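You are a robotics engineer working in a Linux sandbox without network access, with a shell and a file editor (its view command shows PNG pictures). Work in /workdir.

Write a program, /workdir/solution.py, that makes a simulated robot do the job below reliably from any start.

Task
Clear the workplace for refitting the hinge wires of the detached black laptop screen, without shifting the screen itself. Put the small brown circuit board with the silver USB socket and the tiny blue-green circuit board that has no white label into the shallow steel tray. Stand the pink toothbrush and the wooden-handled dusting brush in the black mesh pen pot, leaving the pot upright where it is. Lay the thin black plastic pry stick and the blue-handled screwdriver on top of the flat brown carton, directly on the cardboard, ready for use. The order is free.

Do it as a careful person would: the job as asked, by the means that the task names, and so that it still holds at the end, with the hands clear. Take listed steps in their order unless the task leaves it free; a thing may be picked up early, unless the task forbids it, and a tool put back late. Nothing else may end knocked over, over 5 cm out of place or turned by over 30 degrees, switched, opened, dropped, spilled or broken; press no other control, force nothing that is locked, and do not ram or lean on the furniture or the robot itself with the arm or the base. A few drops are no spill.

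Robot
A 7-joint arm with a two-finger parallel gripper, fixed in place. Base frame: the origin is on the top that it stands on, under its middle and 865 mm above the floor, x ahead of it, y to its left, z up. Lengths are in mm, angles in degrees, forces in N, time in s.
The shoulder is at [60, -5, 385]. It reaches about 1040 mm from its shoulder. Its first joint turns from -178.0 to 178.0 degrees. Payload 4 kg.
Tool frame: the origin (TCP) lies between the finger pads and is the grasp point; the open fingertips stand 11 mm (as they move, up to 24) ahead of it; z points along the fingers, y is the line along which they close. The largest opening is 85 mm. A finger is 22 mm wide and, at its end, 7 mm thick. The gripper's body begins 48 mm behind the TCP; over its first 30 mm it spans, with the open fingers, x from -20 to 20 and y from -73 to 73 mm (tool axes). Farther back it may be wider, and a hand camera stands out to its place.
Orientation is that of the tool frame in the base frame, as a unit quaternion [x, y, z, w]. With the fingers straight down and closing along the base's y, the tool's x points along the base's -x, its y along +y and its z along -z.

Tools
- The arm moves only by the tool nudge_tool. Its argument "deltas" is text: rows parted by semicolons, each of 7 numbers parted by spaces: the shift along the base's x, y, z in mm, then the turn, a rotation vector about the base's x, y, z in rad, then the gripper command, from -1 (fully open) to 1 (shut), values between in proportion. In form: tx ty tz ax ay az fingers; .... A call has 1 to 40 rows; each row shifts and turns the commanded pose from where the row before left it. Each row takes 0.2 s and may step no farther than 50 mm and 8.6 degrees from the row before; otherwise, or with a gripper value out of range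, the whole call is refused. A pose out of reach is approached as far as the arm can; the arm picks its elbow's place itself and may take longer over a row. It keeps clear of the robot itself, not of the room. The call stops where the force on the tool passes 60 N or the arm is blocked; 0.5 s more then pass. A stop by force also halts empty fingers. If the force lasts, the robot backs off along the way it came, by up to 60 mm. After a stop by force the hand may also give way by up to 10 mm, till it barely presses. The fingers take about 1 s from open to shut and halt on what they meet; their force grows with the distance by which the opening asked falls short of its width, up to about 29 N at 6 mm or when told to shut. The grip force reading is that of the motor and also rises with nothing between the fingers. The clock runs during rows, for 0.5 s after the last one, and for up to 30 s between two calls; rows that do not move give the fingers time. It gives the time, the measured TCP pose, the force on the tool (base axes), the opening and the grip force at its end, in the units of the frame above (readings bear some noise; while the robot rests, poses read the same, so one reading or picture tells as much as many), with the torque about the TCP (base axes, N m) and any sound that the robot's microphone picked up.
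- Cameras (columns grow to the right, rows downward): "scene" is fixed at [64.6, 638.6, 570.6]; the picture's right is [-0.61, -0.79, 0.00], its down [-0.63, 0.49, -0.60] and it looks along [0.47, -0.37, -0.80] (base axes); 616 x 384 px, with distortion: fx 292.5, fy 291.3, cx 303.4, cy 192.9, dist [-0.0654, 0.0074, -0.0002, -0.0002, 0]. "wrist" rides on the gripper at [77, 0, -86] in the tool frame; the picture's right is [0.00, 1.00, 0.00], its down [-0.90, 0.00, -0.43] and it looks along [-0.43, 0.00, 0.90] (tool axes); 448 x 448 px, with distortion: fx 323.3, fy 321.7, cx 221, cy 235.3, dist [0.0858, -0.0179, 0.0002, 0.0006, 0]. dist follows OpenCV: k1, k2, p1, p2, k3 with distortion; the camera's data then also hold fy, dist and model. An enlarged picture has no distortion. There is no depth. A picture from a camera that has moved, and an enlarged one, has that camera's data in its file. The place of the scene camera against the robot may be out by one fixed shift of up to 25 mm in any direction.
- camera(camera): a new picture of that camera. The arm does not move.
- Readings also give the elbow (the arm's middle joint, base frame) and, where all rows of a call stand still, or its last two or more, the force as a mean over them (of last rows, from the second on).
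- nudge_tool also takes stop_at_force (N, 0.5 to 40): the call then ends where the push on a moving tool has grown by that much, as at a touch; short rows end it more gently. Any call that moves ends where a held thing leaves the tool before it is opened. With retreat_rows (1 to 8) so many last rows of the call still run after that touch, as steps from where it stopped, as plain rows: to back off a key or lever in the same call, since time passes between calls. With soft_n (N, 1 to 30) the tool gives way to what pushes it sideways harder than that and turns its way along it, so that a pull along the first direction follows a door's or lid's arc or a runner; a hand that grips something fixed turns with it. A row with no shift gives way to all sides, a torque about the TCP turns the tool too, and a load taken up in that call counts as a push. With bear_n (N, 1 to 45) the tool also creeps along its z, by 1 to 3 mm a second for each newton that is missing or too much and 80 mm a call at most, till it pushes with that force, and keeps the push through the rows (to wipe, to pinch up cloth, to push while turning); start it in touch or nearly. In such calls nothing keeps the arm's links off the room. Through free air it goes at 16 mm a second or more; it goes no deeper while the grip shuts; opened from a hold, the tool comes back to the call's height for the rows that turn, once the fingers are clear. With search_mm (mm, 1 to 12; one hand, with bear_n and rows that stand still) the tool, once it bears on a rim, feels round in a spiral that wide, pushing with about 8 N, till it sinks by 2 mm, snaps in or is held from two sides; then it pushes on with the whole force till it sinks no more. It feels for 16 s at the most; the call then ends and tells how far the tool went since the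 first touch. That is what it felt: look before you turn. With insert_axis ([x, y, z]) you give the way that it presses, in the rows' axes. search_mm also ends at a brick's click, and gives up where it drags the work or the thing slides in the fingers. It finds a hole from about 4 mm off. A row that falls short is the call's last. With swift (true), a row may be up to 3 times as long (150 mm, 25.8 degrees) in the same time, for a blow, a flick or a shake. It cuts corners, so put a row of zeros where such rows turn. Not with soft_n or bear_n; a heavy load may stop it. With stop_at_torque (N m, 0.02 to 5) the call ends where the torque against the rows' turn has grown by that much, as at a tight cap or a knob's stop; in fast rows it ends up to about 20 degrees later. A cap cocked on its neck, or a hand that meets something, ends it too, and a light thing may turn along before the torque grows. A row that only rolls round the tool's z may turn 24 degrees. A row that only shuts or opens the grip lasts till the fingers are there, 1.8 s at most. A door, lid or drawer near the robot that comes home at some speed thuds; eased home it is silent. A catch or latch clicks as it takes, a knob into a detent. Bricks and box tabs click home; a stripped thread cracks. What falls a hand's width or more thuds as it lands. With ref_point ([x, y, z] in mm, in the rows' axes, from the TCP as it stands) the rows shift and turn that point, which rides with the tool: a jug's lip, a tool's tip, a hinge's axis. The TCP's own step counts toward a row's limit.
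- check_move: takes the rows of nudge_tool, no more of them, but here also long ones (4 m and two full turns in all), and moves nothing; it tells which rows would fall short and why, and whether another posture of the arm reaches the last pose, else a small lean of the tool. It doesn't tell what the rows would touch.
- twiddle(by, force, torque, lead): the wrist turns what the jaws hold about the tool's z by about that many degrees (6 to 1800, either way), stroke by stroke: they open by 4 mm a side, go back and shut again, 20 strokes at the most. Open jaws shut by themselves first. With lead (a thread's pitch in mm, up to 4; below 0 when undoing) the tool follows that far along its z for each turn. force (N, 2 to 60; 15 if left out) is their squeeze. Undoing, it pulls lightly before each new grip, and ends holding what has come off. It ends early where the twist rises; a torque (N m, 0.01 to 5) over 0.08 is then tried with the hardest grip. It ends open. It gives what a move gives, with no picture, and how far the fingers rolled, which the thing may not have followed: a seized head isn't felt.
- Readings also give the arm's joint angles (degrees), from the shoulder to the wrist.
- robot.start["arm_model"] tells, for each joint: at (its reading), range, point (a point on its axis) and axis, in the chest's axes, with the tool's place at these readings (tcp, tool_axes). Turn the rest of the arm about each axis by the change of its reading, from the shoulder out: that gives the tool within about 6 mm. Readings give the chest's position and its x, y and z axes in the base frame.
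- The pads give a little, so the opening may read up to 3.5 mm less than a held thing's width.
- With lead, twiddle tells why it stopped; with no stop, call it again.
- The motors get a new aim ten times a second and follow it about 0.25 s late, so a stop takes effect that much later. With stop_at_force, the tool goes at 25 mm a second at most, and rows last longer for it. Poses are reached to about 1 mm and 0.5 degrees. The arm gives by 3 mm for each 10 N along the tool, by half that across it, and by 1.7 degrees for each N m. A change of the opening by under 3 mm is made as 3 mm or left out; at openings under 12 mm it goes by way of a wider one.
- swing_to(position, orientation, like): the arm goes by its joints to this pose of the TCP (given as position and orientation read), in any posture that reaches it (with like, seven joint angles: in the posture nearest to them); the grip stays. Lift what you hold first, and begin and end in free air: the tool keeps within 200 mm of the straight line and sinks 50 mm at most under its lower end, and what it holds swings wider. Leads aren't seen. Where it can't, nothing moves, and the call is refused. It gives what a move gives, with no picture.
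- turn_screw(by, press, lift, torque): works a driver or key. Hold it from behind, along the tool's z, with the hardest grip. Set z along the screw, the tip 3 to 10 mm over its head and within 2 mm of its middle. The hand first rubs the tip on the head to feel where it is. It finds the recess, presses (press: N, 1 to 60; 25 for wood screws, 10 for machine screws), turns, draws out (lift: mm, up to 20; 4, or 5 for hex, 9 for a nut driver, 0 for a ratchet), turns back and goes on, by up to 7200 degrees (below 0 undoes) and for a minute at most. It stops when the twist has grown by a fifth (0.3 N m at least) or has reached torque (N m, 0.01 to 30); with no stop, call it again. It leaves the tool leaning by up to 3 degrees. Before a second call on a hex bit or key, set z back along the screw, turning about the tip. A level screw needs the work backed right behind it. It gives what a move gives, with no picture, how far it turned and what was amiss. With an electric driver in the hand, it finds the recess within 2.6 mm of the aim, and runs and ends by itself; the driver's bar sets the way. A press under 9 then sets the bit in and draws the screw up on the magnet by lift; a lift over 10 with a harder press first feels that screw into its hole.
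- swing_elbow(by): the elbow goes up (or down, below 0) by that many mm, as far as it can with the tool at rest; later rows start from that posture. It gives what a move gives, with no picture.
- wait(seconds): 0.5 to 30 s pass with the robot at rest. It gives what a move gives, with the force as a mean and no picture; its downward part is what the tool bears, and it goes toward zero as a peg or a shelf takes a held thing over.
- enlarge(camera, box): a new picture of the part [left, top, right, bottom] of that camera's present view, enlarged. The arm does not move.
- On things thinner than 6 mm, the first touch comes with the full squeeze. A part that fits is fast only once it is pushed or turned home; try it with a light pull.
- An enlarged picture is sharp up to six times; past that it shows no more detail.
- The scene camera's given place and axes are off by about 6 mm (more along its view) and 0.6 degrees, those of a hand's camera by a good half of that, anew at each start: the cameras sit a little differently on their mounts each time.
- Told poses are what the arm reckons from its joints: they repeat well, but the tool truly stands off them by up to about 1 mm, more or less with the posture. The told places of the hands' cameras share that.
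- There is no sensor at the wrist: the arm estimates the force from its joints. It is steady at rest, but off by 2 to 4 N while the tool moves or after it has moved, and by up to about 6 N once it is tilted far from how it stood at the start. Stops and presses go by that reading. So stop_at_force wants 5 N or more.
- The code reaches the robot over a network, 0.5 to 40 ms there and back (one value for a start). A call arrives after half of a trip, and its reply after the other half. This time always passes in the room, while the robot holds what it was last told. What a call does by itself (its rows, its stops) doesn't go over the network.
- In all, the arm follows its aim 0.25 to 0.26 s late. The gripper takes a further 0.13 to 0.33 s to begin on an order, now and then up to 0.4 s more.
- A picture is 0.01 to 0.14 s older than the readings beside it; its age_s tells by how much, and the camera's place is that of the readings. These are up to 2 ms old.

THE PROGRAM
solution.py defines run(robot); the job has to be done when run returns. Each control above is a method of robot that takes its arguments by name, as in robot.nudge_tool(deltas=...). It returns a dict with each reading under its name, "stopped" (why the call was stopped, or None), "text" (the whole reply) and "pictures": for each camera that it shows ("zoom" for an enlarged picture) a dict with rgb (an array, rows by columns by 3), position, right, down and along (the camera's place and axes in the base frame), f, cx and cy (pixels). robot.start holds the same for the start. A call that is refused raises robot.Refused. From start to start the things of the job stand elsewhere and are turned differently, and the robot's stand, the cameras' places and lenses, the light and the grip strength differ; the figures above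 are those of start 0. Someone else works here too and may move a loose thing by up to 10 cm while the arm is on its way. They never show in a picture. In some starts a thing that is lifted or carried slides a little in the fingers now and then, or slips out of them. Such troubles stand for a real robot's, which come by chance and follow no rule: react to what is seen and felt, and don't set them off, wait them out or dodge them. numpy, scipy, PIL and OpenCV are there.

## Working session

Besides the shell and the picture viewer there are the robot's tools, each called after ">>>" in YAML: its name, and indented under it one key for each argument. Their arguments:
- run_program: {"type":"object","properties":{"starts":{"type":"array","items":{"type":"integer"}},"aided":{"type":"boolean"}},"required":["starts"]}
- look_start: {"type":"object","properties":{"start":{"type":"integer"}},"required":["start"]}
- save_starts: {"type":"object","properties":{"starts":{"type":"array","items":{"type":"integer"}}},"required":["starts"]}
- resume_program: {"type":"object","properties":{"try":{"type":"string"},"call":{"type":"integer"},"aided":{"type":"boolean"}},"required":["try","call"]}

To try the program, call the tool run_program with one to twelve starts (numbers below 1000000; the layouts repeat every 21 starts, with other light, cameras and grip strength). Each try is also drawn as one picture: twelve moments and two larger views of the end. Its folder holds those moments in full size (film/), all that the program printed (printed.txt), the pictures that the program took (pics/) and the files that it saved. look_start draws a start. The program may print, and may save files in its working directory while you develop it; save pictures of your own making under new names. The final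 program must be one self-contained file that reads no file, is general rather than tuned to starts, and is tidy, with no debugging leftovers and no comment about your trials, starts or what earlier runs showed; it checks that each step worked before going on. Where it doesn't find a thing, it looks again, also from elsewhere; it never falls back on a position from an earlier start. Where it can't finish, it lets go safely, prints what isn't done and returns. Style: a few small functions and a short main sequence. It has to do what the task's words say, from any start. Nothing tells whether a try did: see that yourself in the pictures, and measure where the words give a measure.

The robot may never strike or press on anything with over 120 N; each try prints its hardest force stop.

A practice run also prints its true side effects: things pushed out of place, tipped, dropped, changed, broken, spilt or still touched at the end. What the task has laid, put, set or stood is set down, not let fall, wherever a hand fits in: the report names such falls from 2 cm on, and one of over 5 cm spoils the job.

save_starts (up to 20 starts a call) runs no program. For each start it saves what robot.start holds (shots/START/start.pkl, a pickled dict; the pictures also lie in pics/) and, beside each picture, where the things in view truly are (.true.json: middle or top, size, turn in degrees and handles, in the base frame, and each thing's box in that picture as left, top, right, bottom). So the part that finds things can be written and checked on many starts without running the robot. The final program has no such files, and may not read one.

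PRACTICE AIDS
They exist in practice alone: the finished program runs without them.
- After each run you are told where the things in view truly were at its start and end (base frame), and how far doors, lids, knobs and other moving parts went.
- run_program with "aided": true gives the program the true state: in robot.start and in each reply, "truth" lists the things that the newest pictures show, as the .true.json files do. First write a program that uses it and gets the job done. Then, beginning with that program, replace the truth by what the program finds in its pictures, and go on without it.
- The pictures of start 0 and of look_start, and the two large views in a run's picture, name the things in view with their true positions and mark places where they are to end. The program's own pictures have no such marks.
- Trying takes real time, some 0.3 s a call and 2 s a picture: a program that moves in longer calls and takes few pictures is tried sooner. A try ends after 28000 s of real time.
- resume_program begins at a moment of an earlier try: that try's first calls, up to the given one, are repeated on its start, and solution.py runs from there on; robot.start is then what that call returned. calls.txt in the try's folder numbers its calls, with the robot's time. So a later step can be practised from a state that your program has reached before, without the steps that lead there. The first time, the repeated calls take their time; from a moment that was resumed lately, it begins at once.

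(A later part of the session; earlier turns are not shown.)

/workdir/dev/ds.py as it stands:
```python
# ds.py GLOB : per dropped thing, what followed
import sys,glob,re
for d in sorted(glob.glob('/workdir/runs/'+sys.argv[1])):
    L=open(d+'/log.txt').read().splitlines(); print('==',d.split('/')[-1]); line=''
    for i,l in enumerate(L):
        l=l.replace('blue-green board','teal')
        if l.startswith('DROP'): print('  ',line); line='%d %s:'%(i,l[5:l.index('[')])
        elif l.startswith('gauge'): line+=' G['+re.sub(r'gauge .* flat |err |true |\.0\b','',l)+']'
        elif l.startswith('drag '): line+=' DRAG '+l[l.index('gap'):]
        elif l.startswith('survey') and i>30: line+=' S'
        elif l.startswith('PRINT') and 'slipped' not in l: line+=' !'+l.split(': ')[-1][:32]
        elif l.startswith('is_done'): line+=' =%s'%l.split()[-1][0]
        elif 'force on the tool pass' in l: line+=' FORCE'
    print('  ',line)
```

```bash
cd /workdir && ls runs | tail -2; for d in $(ls runs | tail -2); do python3 dev/ds.py $d | cut -c1-500; grep -A11 -m1 "^plan_grip" runs/$d/log.txt | tail -4 | cut -c1-160; grep -m1 "^plan_grip" runs/$d/log.txt; grep -B6 -m1 "^lay " runs/$d/log.txt | cut -c1-210; done
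```

```text
027_start83
028_start81
== 027_start83
   
   35 USB board : G[0.96 -> 0.89U z -121 slope 0 [-2. -1.] 2.7 z -122 tilt 163] !no pose is within reach and clea G[0.90 -> 0.88U z -61 slope 0 [ 1.1 -0.9] 1.6 z -62 tilt 166] S G[0.88 -> 0.88U z -64 slope 0 [ 0.  -0.7] -0 z -62 tilt 166] G[0.67 -> 0.67 z -70 slope 0 [ 10.6 248.5] -25.8 z -62 tilt 166] G[0.70 -> 0.70 z -125 slope 0 [-67.2 181.6] -160.2 z -62 tilt 166] G[0.61 -> 0.61 z -70 slope 0 [ 90.7 105.8] 25.5 z -62 tilt 166] S G[0.90 -> 0.89U z -61 slope 0 [ 1.  -0.6] -0.3 z -62 tilt 166] 
    186.6 [566, 141, -86, -119, 6, 0] w 42.5 0.0 q [37, 79, 34, 80, -49, 42, -104]  
    188.8 [566, 140, -102, -119, 6, 0] w 42.5 0.0 q [36, 80, 34, 78, -50, 41, -104] stopped in row 8: the force on the tool chan 
feel True 5.8 above end
    189.6 [566, 141, -99, -120, 6, 0] w 42.5 0.0 q [36, 80, 34, 78, -50, 41, -105]  
plan_grip USB board (-4.0, 0.0, 180.0, 42.0, 0.0, 28.0, 0.0, 6.0, 0.0)
    198.7 [508, -226, -26, -135, 6, 0] w 28.1 21.1 q [-18, 65, 10, 91, -7, 28, -107]   rel [-6, 1, 23] yaw -180 tilt 164
    200.4 [509, -226, -38, -135, 6, 0] w 28.1 20.4 q [-18, 66, 10, 90, -7, 27, -107] stopped in row 6: the force on the tool chan  rel [-6, 1, 23] yaw -180 tilt 164
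feel True 17.4 above end
    201.1 [509, -226, -37, -135, 6, 0] w 28.1 20.6 q [-18, 66, 10, 90, -7, 27, -107]   rel [-6, 0, 22] yaw -180 tilt 164
    202.3 [509, -226, -37, -135, 6, 0] w 37.2 0.1 q [-18, 66, 10, 90, -7, 27, -107]  
    203.8 [514, -221, 48, -135, 6, 0] w 37.2 0.1 q [-16, 56, 11, 92, -7, 35, -107]  
lay  
== 028_start81
   
   34 USB board : G[0.99 -> 0.99U z -122 slope 0 [ 0.2 -0.3] -1.9 z -122 tilt 163] G[0.99 -> 0.99U z -122 slope 0 [ 0.4 -0.4] -0.2 z -122 tilt 163] G[0.99 -> 0.99U z -122 slope 0 [ 0.3 -0.2] -0.2 z -122 tilt 163] G[0.99 -> 0.99U z -122 slope 0 [ 0.2 -0.3] -0.2 z -122 tilt 163] !the USB board did not stay where G[0.99 -> 0.99U z -122 slope 0 [ 0.3 -0.3] -0.2 z -122 tilt 163] DRAG gap 23 shift [0, 45] moved [0, 0] G[0.99 -> 0.99U z -122 slope 0 [0.4 0. ] -0.2 z -122 tilt 163] G[0.99 -> 0.99U z -12
    198.0 [598, 181, -33, 19, 25, 0] w 85.2 0.0 q [34, 68, 22, 105, 42, -24, -54]  
search  USB board n1 pic20 0.99@[627, 192] 0.99@[627, 192]
track 0.99 moved [ 0.3 -0.1] 1.7 pic20
    200.7 [598, 181, -33, 19, 25, 0] w 85.2 0.1 q [23, 66, 7, 105, 17, -17, -20]  
plan_grip USB board (-4.0, 0.0, 180.0, 42.0, 0.0, 28.0, 0.0, 12.0, 0.0)
```

```bash
cd /workdir; wc -l dev/*.py; cat dev/build.sh
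```

```text
     8 dev/a.py
    10 dev/after.py
   193 dev/aided_main.py
    22 dev/avg.py
    43 dev/base.py
    14 dev/cal.py
     9 dev/can.py
     1 dev/cfg.py
    18 dev/cl.py
    34 dev/cols.py
   111 dev/common.py
    13 dev/crops.py
    33 dev/data.py
    22 dev/drops.py
    14 dev/ds.py
    89 dev/ev.py
    14 dev/exp.py
    14 dev/flip.py
    18 dev/fp.py
     9 dev/gridlook.py
    62 dev/harness.py
   163 dev/head.py
    18 dev/jit.py
    13 dev/m.py
   332 dev/motion.py
     7 dev/only.py
     8 dev/pics.py
    11 dev/pp.py
    11 dev/prof.py
    13 dev/selfcal.py
    10 dev/show.py
    13 dev/sum.py
    12 dev/sv.py
   267 dev/task.py
    16 dev/up.py
   321 dev/vision.py
  1966 total
#!/bin/sh
# build.sh [extra dev files...] ; without arguments builds the final program
cd /workdir/dev; cat common.py vision.py motion.py task.py "$@" > ../solution.py; python3 -c "import ast;ast.parse(open('/workdir/solution.py').read())"; wc -l ../solution.py
```

```bash
cd /workdir; cat dev/common.py dev/vision.py
```

```text
"""Clears the workplace round a detached laptop screen.

Lengths are in mm and angles in degrees, in the robot's base frame. A pose is
[x, y, z, heading, pitch, roll]: the heading is the side on which the hand's camera stands,
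the pitch swings the fingers from straight down towards that side.
"""
from collections import Counter, defaultdict, namedtuple
from contextlib import suppress
from functools import partial
from itertools import combinations

import cv2
import numpy as np
from scipy.optimize import least_squares
from scipy.spatial.transform import Rotation

DESK, TRAY_FLOOR, TRAY_RIM, CARTON_TOP, SCREEN_TOP = -125.0, -121.0, -111.0, -70.0, -64.0
CARTON_HALF, SCREEN_HALF, TRAY_HALF = (216.5, 156.5), (104.0, 140.5), (46.0, 31.0)
POT_RADIUS, POT_HEIGHT, CAN_RADIUS, CAN_HEIGHT = 40.5, 98.0, 30.0, 245.0
SHOULDER, REACH = np.array([60.0, -5.0, 385.0]), 950
CAMERA, CAMERA_AXIS, CAMERA_TILT = np.array([77.0, 0.0, -86.0]), np.array([-0.43, 0.0, 0.9]), 25.5
SHUT_TIPS = np.array([9.3, 0.0, 23.1])  # the edge of the shut fingertips that the camera sees
FLIP = Rotation.from_euler("x", 180, degrees=True)
BATCH = 4000  # places that are matched at a time

# Where a thing lies: its middle, its turn, the height of its underside, how far its head is raised,
# and the shape that was matched there, with its score.
Spot = namedtuple("Spot", "xy yaw z slope shape score", defaults=[0.0, None, 1.0])


class Trouble(Exception):
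    """A step did not work."""


class Missing(Trouble):
    """A thing is nowhere to be seen."""


# ---------------------------------------------------------------- geometry

def wrap(angle):
    return (angle + 180) % 360 - 180


def unit(angle):
    return np.stack([np.cos(np.radians(angle)), np.sin(np.radians(angle))], -1)


def turned(xy, angle):
    xy = np.asarray(xy)
    return xy[..., :1] * unit(angle) + xy[..., 1:2] * unit(angle + 90)


def length(vectors):
    return np.linalg.norm(vectors, axis=-1)


def azimuth(point):
    return np.degrees(np.arctan2(point[..., 1] - SHOULDER[1], point[..., 0] - SHOULDER[0]))


def grid(*axes):
    return np.stack(np.meshgrid(*axes, indexing="ij"), -1).reshape(-1, len(axes))


def place(spot):
    return np.array([[*spot.xy, spot.z, spot.yaw, spot.slope]])


def placed(points, places):
    """A thing's points at each of the places (x, y, z, yaw, slope)."""
    axes = Rotation.from_euler("ZY", places[:, 3:] * [1, -1], degrees=True).as_matrix()
    return places[:, None, :3] + points @ axes.transpose(0, 2, 1)


def box_distance(xy, spot, half):
    """How far the points lie outside a rectangle (below 0: inside)."""
    beyond = np.abs(turned(xy - spot.xy, -spot.yaw)) - half
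    return length(np.maximum(beyond, 0)) + np.minimum(beyond.max(-1), 0)


def rotation(pose):
    return Rotation.from_euler("ZXY", pose[..., [3, 5, 4]] * [1, 1, -1], degrees=True) * FLIP


def pose_with(point, where, heading, pitch, roll=0):
    """The pose that brings a point of the tool to a place."""
    pose = np.array([0, 0, 0, heading, pitch, roll], float)
    pose[:3] = where - rotation(pose).apply(point)
    pose[3] = azimuth(pose) + wrap(heading - azimuth(pose))
    return pose


def raised(pose, by):
    return pose + [0, 0, by, 0, 0, 0]


def path_through(poses, step):
    """Poses at most one step and 8 degrees apart, on straight lines through the given ones."""
    path = [poses[0]]
    for a, b in zip(poses, poses[1:]):
        count = np.ceil(max(0.1, length((b - a)[:3]) / step, np.abs(b - a)[3:].sum() / 8))
        path += list(np.linspace(a, b, int(count) + 1)[1:])


def fingertip(opening):
    """How far the fingertips stand ahead of the TCP."""
    return float(np.interp(opening, [0, 20, 30, 42, 55, 70, 85], [24, 23.9, 23.3, 22, 19.9, 17, 12]))



# ---------------------------------------------------------------- pictures

def ramp(value, zero, one):
    return np.clip((value - zero) / (one - zero), 0, 1)


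def log_colour(rgb):
    return np.log(cv2.GaussianBlur(rgb.astype(np.float32), (0, 0), 0.7) + 10)


def colour_maps(rgb, grey, pixel):
    """Maps of the colours that tell the things apart, balanced against the room's grey."""
    red, green, blue = np.moveaxis(log_colour(rgb) - grey, -1, 0)
    light, cool = (red + green + blue) / 3, blue - green
    warm = red - green - 0.45 * cool  # unchanged by the share of violet lamp light
    teal = (ramp(warm, -0.03, -0.16) * ramp(cool, -0.38, -0.25) * ramp(warm - 0.8 * cool, -0.85, -0.6)
            * ramp(light, -0.85, -0.6))
    speck = 1 + 2 * int(3.5 / pixel)  # the small parts on a board take its colour
    return {
        "any": np.dstack([light / 0.35, warm / 0.2]),
        "light": light / 0.25,
        "shade": -light / 0.2,
        "dark": -light / 0.35,
        "streak": ramp(cv2.morphologyEx(light, cv2.MORPH_BLACKHAT, np.ones((21, 21))), 0.05, 0.25),
        "steel": ramp(light, 0, 0.4) * ramp(abs(warm), 0.25, 0.12),
        "black": ramp(light, -0.05, -0.45) * ramp(abs(warm), 0.3, 0.15),
        "plain": ramp(abs(warm), 0.25, 0.1),
        "card": ramp(warm, 0.12, 0.2) * ramp(warm, 0.48, 0.38) * ramp(cool, 0, -0.1) * ramp(light, -0.25, 0.05),
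        "wood": ramp(warm, 0.08, 0.18) * ramp(warm, 0.7, 0.55) * ramp(cool, 0.1, -0.05),
        "brown": ramp(warm, 0.08, 0.25) * ramp(warm, 1.05, 0.85) * ramp(light, 0.55, 0.2),
        "orange": ramp(warm, 0.3, 0.42) * ramp(cool, -0.05, -0.2),
        "pink": ramp(warm, 0.4, 0.65) * ramp(cool, 0.1, 0.3),
        "teal": cv2.erode(cv2.dilate(teal, np.ones((speck + 2,) * 2)), np.ones((speck,) * 2)),
        "blue": ramp(warm, -0.15, -0.45) * ramp(cool, -0.05, 0.1),
        "green": ramp(cool, -0.45, -0.65) * ramp(warm, 0.7, 0.5),
    }


class View:
    """A picture of the hand's camera; what the fingers hide reads as NaN."""

    def __init__(self, picture, pose, opening):
        self.rgb, self.pose, self.opening, self.maps = picture["rgb"], pose, opening, None
        self.told = np.array(picture["position"]), np.array([picture["right"], picture["down"], picture["along"]])
        self.f, self.centre = picture["f"], np.array([picture["cx"], picture["cy"]])
        self.position, self.axes = self.told

    def correct(self, error):
        """Allows for the camera's error on its mount: a shift and a turn, in its own axes."""
        position, axes = self.told
        self.position = position + error[:3] @ axes
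        self.axes = Rotation.from_rotvec(error[3:], degrees=True).as_matrix().T @ axes

    def pixels(self, points):
        local = (points - self.position) @ self.axes.T
        return self.centre + self.f * local[..., :2] / np.maximum(local[..., 2:], 1)

    def pixel_size(self, z):
        return (self.position[2] - z) / self.f

    def ground_points(self, pixels, z):
        rays = np.c_[(pixels - self.centre) / self.f, np.ones(len(pixels))] @ self.axes
        return self.position + rays * (z - self.position[2]) / rays[:, 2:]

    def tool_pixels(self, points):
        return self.pixels(self.pose[:3] + rotation(self.pose).apply(points))

    def develop(self, grey, error):
        self.correct(error)
        hidden = np.zeros(self.rgb.shape[:2], np.uint8)
        inner, tip = self.opening / 2 - 1, fingertip(self.opening) + 1
        pad = np.r_[grid([-12, 12], [inner, inner + 9], [tip, tip - 40]), grid([-9, 9], [inner + 18], [tip - 2])]
        links = np.r_[grid([-14, 14], [inner, inner + 24], [tip - 30]), grid([-20, 20], [0.7 * inner, 80], [-55])]
        for part in (pad, links):
            for side in (1, -1):
                hull = cv2.convexHull(self.tool_pixels(part * [1, side, 1]).round().astype(np.int32))
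                cv2.fillConvexPoly(hidden, hull, 1)
        self.maps = colour_maps(self.rgb, grey, self.pixel_size(DESK))
        for image in self.maps.values():
            image[hidden > 0] = np.nan
        return self

    def sample(self, channel, points):
        """The channel's values at an (n, m, 3) array of points."""
        pixels = self.pixels(points).astype(np.float32)
        return np.concatenate([cv2.remap(self.maps[channel], pixels[k:k + BATCH], None, cv2.INTER_LINEAR,
                                         borderValue=(np.nan,) * 4) for k in range(0, len(pixels), BATCH)])


def fingertip_pixel(opened, shut):
    """Where the shut fingertips appear, told from the same view with open fingers; None if that is unclear."""
    change = log_colour(opened.rgb) - log_colour(shut.rgb)
    change = np.minimum(np.abs(change - np.median(change[:200], axis=(0, 1))).sum(-1), 0.8)
    left, top = shut.tool_pixels(SHUT_TIPS).round().astype(int) - 60
    pattern = np.zeros((21, 49), np.float32)
    pattern[10, 9:40], pattern[11:, 9:40] = 0.5, 1
    fit = cv2.matchTemplate(change[top:top + 120, left:left + 120], pattern, cv2.TM_CCOEFF_NORMED)
    _, score, _, corner = cv2.minMaxLoc(fit)
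    return np.add(corner, [left + 24, top + 10]) if score > 0.8 else None


def shared_features(views):
    """For each two views with features in common: the views, each with its pixels of those."""
    sift, found = cv2.SIFT_create(contrastThreshold=0.015), []
    for view in views:
        visible = np.isfinite(view.maps["light"]).astype(np.uint8)
        points, marks = sift.detectAndCompute(cv2.cvtColor(view.rgb, cv2.COLOR_RGB2GRAY), visible)
        if len(points) > 1:
            found.append((view, cv2.KeyPoint_convert(points), marks))
    for (a, a_pixels, a_marks), (b, b_pixels, b_marks) in combinations(found, 2):
        matches = cv2.BFMatcher().knnMatch(a_marks, b_marks, 2)
        pairs = np.array([(one.queryIdx, one.trainIdx) for one, two in matches if one.distance < 0.7 * two.distance])
        if len(pairs) > 15:
            yield a, a_pixels[pairs[:, 0]], b, b_pixels[pairs[:, 1]]


def camera_error(views, shut, tip_pixel):
    """The error on the mount that puts the fingertips right and makes the rays to shared features meet."""
    features = list(shared_features(views))

    def misfit(error):
        for view in (*views, shut):
            view.correct(error)
        parts = [2 * (shut.tool_pixels(SHUT_TIPS) - tip_pixel), error[:3] / 2.5, error[3:] / 0.5]
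        for a, a_pixels, b, b_pixels in features:
            options = [a.ground_points(a_pixels, z) - b.ground_points(b_pixels, z) for z in (DESK, CARTON_TOP)]
            gaps = np.where(length(options[0])[:, None] < length(options[1])[:, None], *options)
            parts.append((gaps / np.hypot(2, length(gaps))[:, None]).ravel())  # wrong pairs weigh little
        return np.concatenate(parts)

    return least_squares(misfit, np.zeros(6)).x


# ---------------------------------------------------------------- what the things look like

Cue = namedtuple("Cue", "channel points normals reach", defaults=[None, 0])
Shape = namedtuple("Shape", "radius symmetry step distance sure cues")


def patch(channel, x0, x1, half, height, y=0):
    """This rectangle of the thing has the channel's colour."""
    return Cue(channel, grid(np.linspace(x0, x1, 5), y + np.linspace(-half, half, 3), [height]))


def edges(channel, height, *corners):
    """Across each line (x0, y0, x1, y1) the channel falls from its left to its right."""
    points, normals = [], []
    for x0, y0, x1, y1 in corners:
        span = np.hypot(x1 - x0, y1 - y0)
        count = int(np.clip(span / 4, 4, 14))
        points += [(x0 + (x1 - x0) * s, y0 + (y1 - y0) * s, height) for s in (np.arange(count) + 0.5) / count]
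        normals += [((y1 - y0) / span, (x0 - x1) / span, 0)] * count
    return Cue(channel, np.array(points), np.array(normals))


def sides(channel, x0, x1, half, height, y=0):
    return edges(channel, height, (x0, y - half, x1, y - half), (x1, y + half, x0, y + half))


def ends(channel, x0, x1, half, height, y=0):
    return edges(channel, height, (x1, y - half, x1, y + half), (x0, y + half, x0, y - half))


def rectangle(channel, x0, x1, half, height, y=0):
    return sides(channel, x0, x1, half, height, y), ends(channel, x0, x1, half, height, y)


def outline(x, y):
    return (-x, -y, x, -y), (x, -y, x, y), (x, y, -x, y), (-x, y, -x, -y)


def rings(channel, radius, *heights):
    """These circles round the thing's axis have the channel's colour."""
    return Cue(channel, np.array([(*radius * unit(angle), z) for z in heights for angle in range(0, 360, 12)]))


def arc(channel, radius, height):
    """The channel falls outwards across this circle."""
    return Cue(channel, rings(channel, radius, height).points, rings(channel, 1, 0).points)


def broad(cue, reach):
    """The same cue, but comparing points farther from the edge."""
    return cue._replace(reach=reach)


SHAPES = {
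    "carton": Shape(250, 180, 14, 480, 0.27, (
        Cue("card", grid(np.linspace(-205, 205, 14), np.linspace(-145, 145, 10), [0])),
        *(edges("card", 0, line) for line in outline(*CARTON_HALF)))),
    "screen": Shape(150, 180, 6, 480, 0.65, (
        patch("black", -55, 55, 100, 0), *rectangle("shade", -74, 74, 130, 0))),
    "can": Shape(30, 0, 5, 500, 0.65, (
        Cue("green", grid([-18, 18], [-18, 18], np.linspace(20, 100, 3))),
        Cue("green", grid([-18, 18], [-18, 18], np.linspace(140, 240, 3))), broad(arc("green", 28.5, 243), 3))),
    "pot": Shape(40, 0, 3, 380, 0.7, (
        rings("shade", 28, 2), rings("shade", 32, 30, 70), rings("streak", 39, 2, POT_HEIGHT), rings("plain", 36, 50),
        arc("shade", POT_RADIUS, POT_HEIGHT), broad(arc("shade", 42, 96), 5))),
    "tray": Shape(55, 180, 3, 260, 0.68, (
        patch("steel", -38, 38, 24, 4), *rectangle("light", -46, 46, 31, 5), *rectangle("any", -50, 50, 35, 13))),
    "USB board": Shape(18, 360, 2.5, 200, 0.78, (
        patch("brown", 1, 14, 11, 1), patch("brown", -11, 0, 3.5, 1, 8), patch("plain", -14, -4.5, 4.5, 7, -5.5),
        *rectangle("any", -13.5, 16.5, 14, 1), *rectangle("any", -16.3, -2.3, 6.8, 7, -5.5))),
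    "blue-green board": Shape(16, 180, 2.5, 200, 0.86, (
        patch("teal", -8, 8, 2.5, 1), *(broad(cue, 3.5) for cue in rectangle("teal", -14, 14, 5.5, 1)),
        *rectangle("any", -15, 15, 6.8, 1))),
    "dusting brush": Shape(80, 360, 4, 280, 0.75, (
        patch("orange", -83, -71, 5, 11), patch("wood", -60, 30, 5, 12), patch("plain", 42, 72, 18, 13),
        patch("black", 81, 97, 18, 9), sides("any", 38, 77, 22.7, 10), *rectangle("shade", 77, 102, 25, 10),
        sides("any", -85, -10, 10.5, 7))),
    "toothbrush": Shape(70, 360, 3, 280, 0.65, (
        patch("pink", -40, -7, 3, 10), patch("pink", 26, 56, 1, 9), patch("orange", -70, -48, 4, 12),
        sides("pink", -40, 22, 6.3, 6), sides("pink", 32, 58, 3.5, 7), ends("any", -87, 87, 4, 6),
        ends("pink", -43, 61, 2.5, 10))),
    "pry stick": Shape(70, 360, 2.5, 280, 0.78, (
        Cue("streak", grid(np.linspace(-60, 60, 12), [0], [4])), patch("plain", -60, 60, 1, 4),
        edges("dark", 3, (-70, -3, 48, -3)), edges("dark", 3, (48, 3, -70, 3)), sides("dark", -74, -58, 3, 1),
        edges("dark", 2, (52, -2.8, 68, -1), (68, 1, 52, 2.8)), edges("dark", 1, (-75, 2, -75, -2)),
        *(broad(edges("streak", 2, (x, -np.sign(x), x, np.sign(x))), 12) for x in (-73, 73)))),
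    "screwdriver": Shape(50, 360, 3, 280, 0.7, (
        patch("blue", -45, 6, 3, 9), *rectangle("blue", -50, 11.5, 5.5, 8), sides("shade", -61, -51, 5.5, 6),
        sides("any", 22, 56, 1.5, 6))),
}
UPTURNED_USB_BOARD = SHAPES["USB board"]._replace(sure=0.88, cues=(
    patch("brown", -9, 12, 10, 4), patch("brown", -11, -4, 4, 6, 5.5), patch("plain", -15.2, -14.2, 4.5, 5, 5.5),
    *rectangle("any", -13, 16, 14, 4), ends("any", -16.3, -13, 5.5, 5, 5.5)))


# ---------------------------------------------------------------- matching

def support(views, cue, places, reach, gain=1.5):
    """How well the views bear a cue out at each place, up to 1; hidden points count little."""
    if len(places) > BATCH:
        return np.hstack([support(views, cue, half, reach, gain) for half in np.array_split(places, 2)])
    if cue.normals is None:
        points = placed(cue.points, places)
        values = np.clip(np.hstack([view.sample(cue.channel, points) for view in views]), -1, 1)
    else:
        inner, outer = (placed(cue.points + side * max(reach, cue.reach) * cue.normals, places) for side in (-1, 1))
        drop = np.hstack([view.sample(cue.channel, inner) - view.sample(cue.channel, outer) for view in views])
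        values = np.tanh(gain * (length(drop) if drop.ndim == 3 else drop))
    doubt = 0.25 * np.isnan(values).sum(1) / len(views)
    return (np.nansum(values, 1) + 0.4 * doubt) / (np.isfinite(values).sum(1) + doubt)


def rate(views, shape, places, reach, gain=1.5):
    values = np.array([support(views, cue, places, reach, gain) for cue in shape.cues])
    return 0.7 * values.mean(0) + 0.3 * values.min(0)


def guesses(views, shape, ground, centre, radius, step):
    """Some distinct rough places, sought wherever the colour of the first cue shows."""
    middle = shape.cues[0].points.mean(0)
    span = np.arange(-radius - abs(middle[0]), radius + abs(middle[0]), step)
    xy = centre + grid(span, span)
    levels = [ground(xy + middle[0] * unit(angle)) for angle in range(0, 360, 90)]  # that part may overhang
    seeds = np.r_[np.c_[xy, np.min(levels, 0)], np.c_[xy, np.max(levels, 0)][np.ptp(levels, 0) > 0]]
    colours = np.hstack([view.sample(shape.cues[0].channel, seeds[:, None] + [0, 0, middle[2]]) for view in views])
    seen = np.isfinite(colours).sum(1)
    colour = np.nansum(np.clip(colours, -1, 1), 1) / np.maximum(seen, 1)
    colour[seen < min(2, len(views))] = 0
    yaws = np.arange(0, shape.symmetry or 1, np.degrees(1.5 * step / shape.radius))
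    seeds = seeds[np.argsort(-colour)[:min(360000 // len(yaws), (colour > 0.3).sum())]]
    places = np.vstack([np.pad(seeds, [(0, 0), (0, 2)]) + [*-turned(middle[:2], yaw), 0, yaw, 0] for yaw in yaws])
    places = places[length(places[:, :2] - centre) < radius]
    if not len(places):
        return places
    places[:, 2], total = ground(places[:, :2]), np.zeros(len(places))
    for cue in shape.cues:
        total += support(views, cue, places, step)
        keep = total >= np.quantile(total, 0.7 if len(total) > 5000 else 0) - 0.05
        places, total = places[keep], total[keep]
    places, kept = places[np.argsort(-total)], []
    while len(places) and len(kept) < 20:
        kept.append(places[0])
        apart = length(places[:, :2] - places[0, :2]) > max(2.5 * step, shape.radius / 4)
        places = places[apart | (abs(wrap(places[:, 3] - places[0, 3])) > 30)]
    return np.array(kept)


def refine(views, shape, places, loose=False):
    """Climbs from each place to where the shape's edges are sharpest; gives spots, best first."""
    pixel, free = views[0].pixel_size(places[0, 2]), [True, True, loose, shape.symmetry, loose and shape.radius > 30]
    moves = grid(*([0, -1, 1] if each else [0] for each in free)) * [1, 1, 1, 80 / shape.radius, 80 / shape.radius]
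    for step in shape.step * np.repeat([1, 0.5, 0.25, 0.1], 3):
        tries = places[:, None] + step * moves
        tries[..., :2] = places[:, None, :2] + turned(step * moves[:, :2], places[:, None, 3])
        scores = rate(views, shape, tries.reshape(-1, 5), max(step, 1.2 * pixel), 0.5).reshape(len(places), -1)
        places = tries[np.arange(len(places)), scores.argmax(1)]
    scores = rate(views, shape, places, max(2 * pixel, shape.step / 2))
    return [Spot(places[k, :2], *places[k, [3, 2, 4]], shape, scores[k]) for k in np.argsort(-scores)]


def detect(views, shape, ground, centre, radius):
    """The likeliest spots of a shape near a point, best first. ground(xy) gives the height that it lies at."""
    places = guesses(views, shape, ground, centre, radius, max(shape.step, 2 * views[0].pixel_size(DESK)))
    return refine(views, shape, places) if len(places) else []


def track(view, spot):
    """The best match close to where a thing was just seen."""
    points = placed(grid(np.linspace(-0.4, 0.4, 5) * spot.shape.radius, [-6, 0, 6], [0]), place(spot))[0]
    return refine([view], spot.shape, np.c_[points, np.tile([spot.yaw, spot.slope], (len(points), 1))])[0]


def triangulate(views, spots):
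    """The best match at any height and slope that keeps both ends on the first view's lines of sight."""
    shape, levels, options = spots[0].shape, np.arange(DESK - 20, DESK + 130, 6), []
    heights = grid(levels, levels) if shape.radius > 30 else np.c_[levels, levels]
    heights = heights[(np.ptp(heights, 1) < 1.5 * shape.radius) & (heights.min(1) < spots[0].z + 25)]
    for spot in spots:
        ends = views[0].pixels(placed(grid([-shape.radius, shape.radius], [0], [0]), place(spot))[0])
        a, b = (views[0].ground_points(ends[k:k + 1], heights[:, k:k + 1]) for k in (0, 1))
        for way in (b - a, a - b):
            angles = np.degrees([np.arctan2(way[:, 1], way[:, 0]), np.arcsin(way[:, 2] / length(way))]).T
            options += [np.c_[(a + b) / 2 + shift * way, angles] for shift in np.linspace(-0.2, 0.2, 7)]
    places = np.vstack(options)
    return refine(views, shape, places[np.argsort(-rate(views, shape, places, 1.5 * shape.step))[:12]], loose=True)[0]
```

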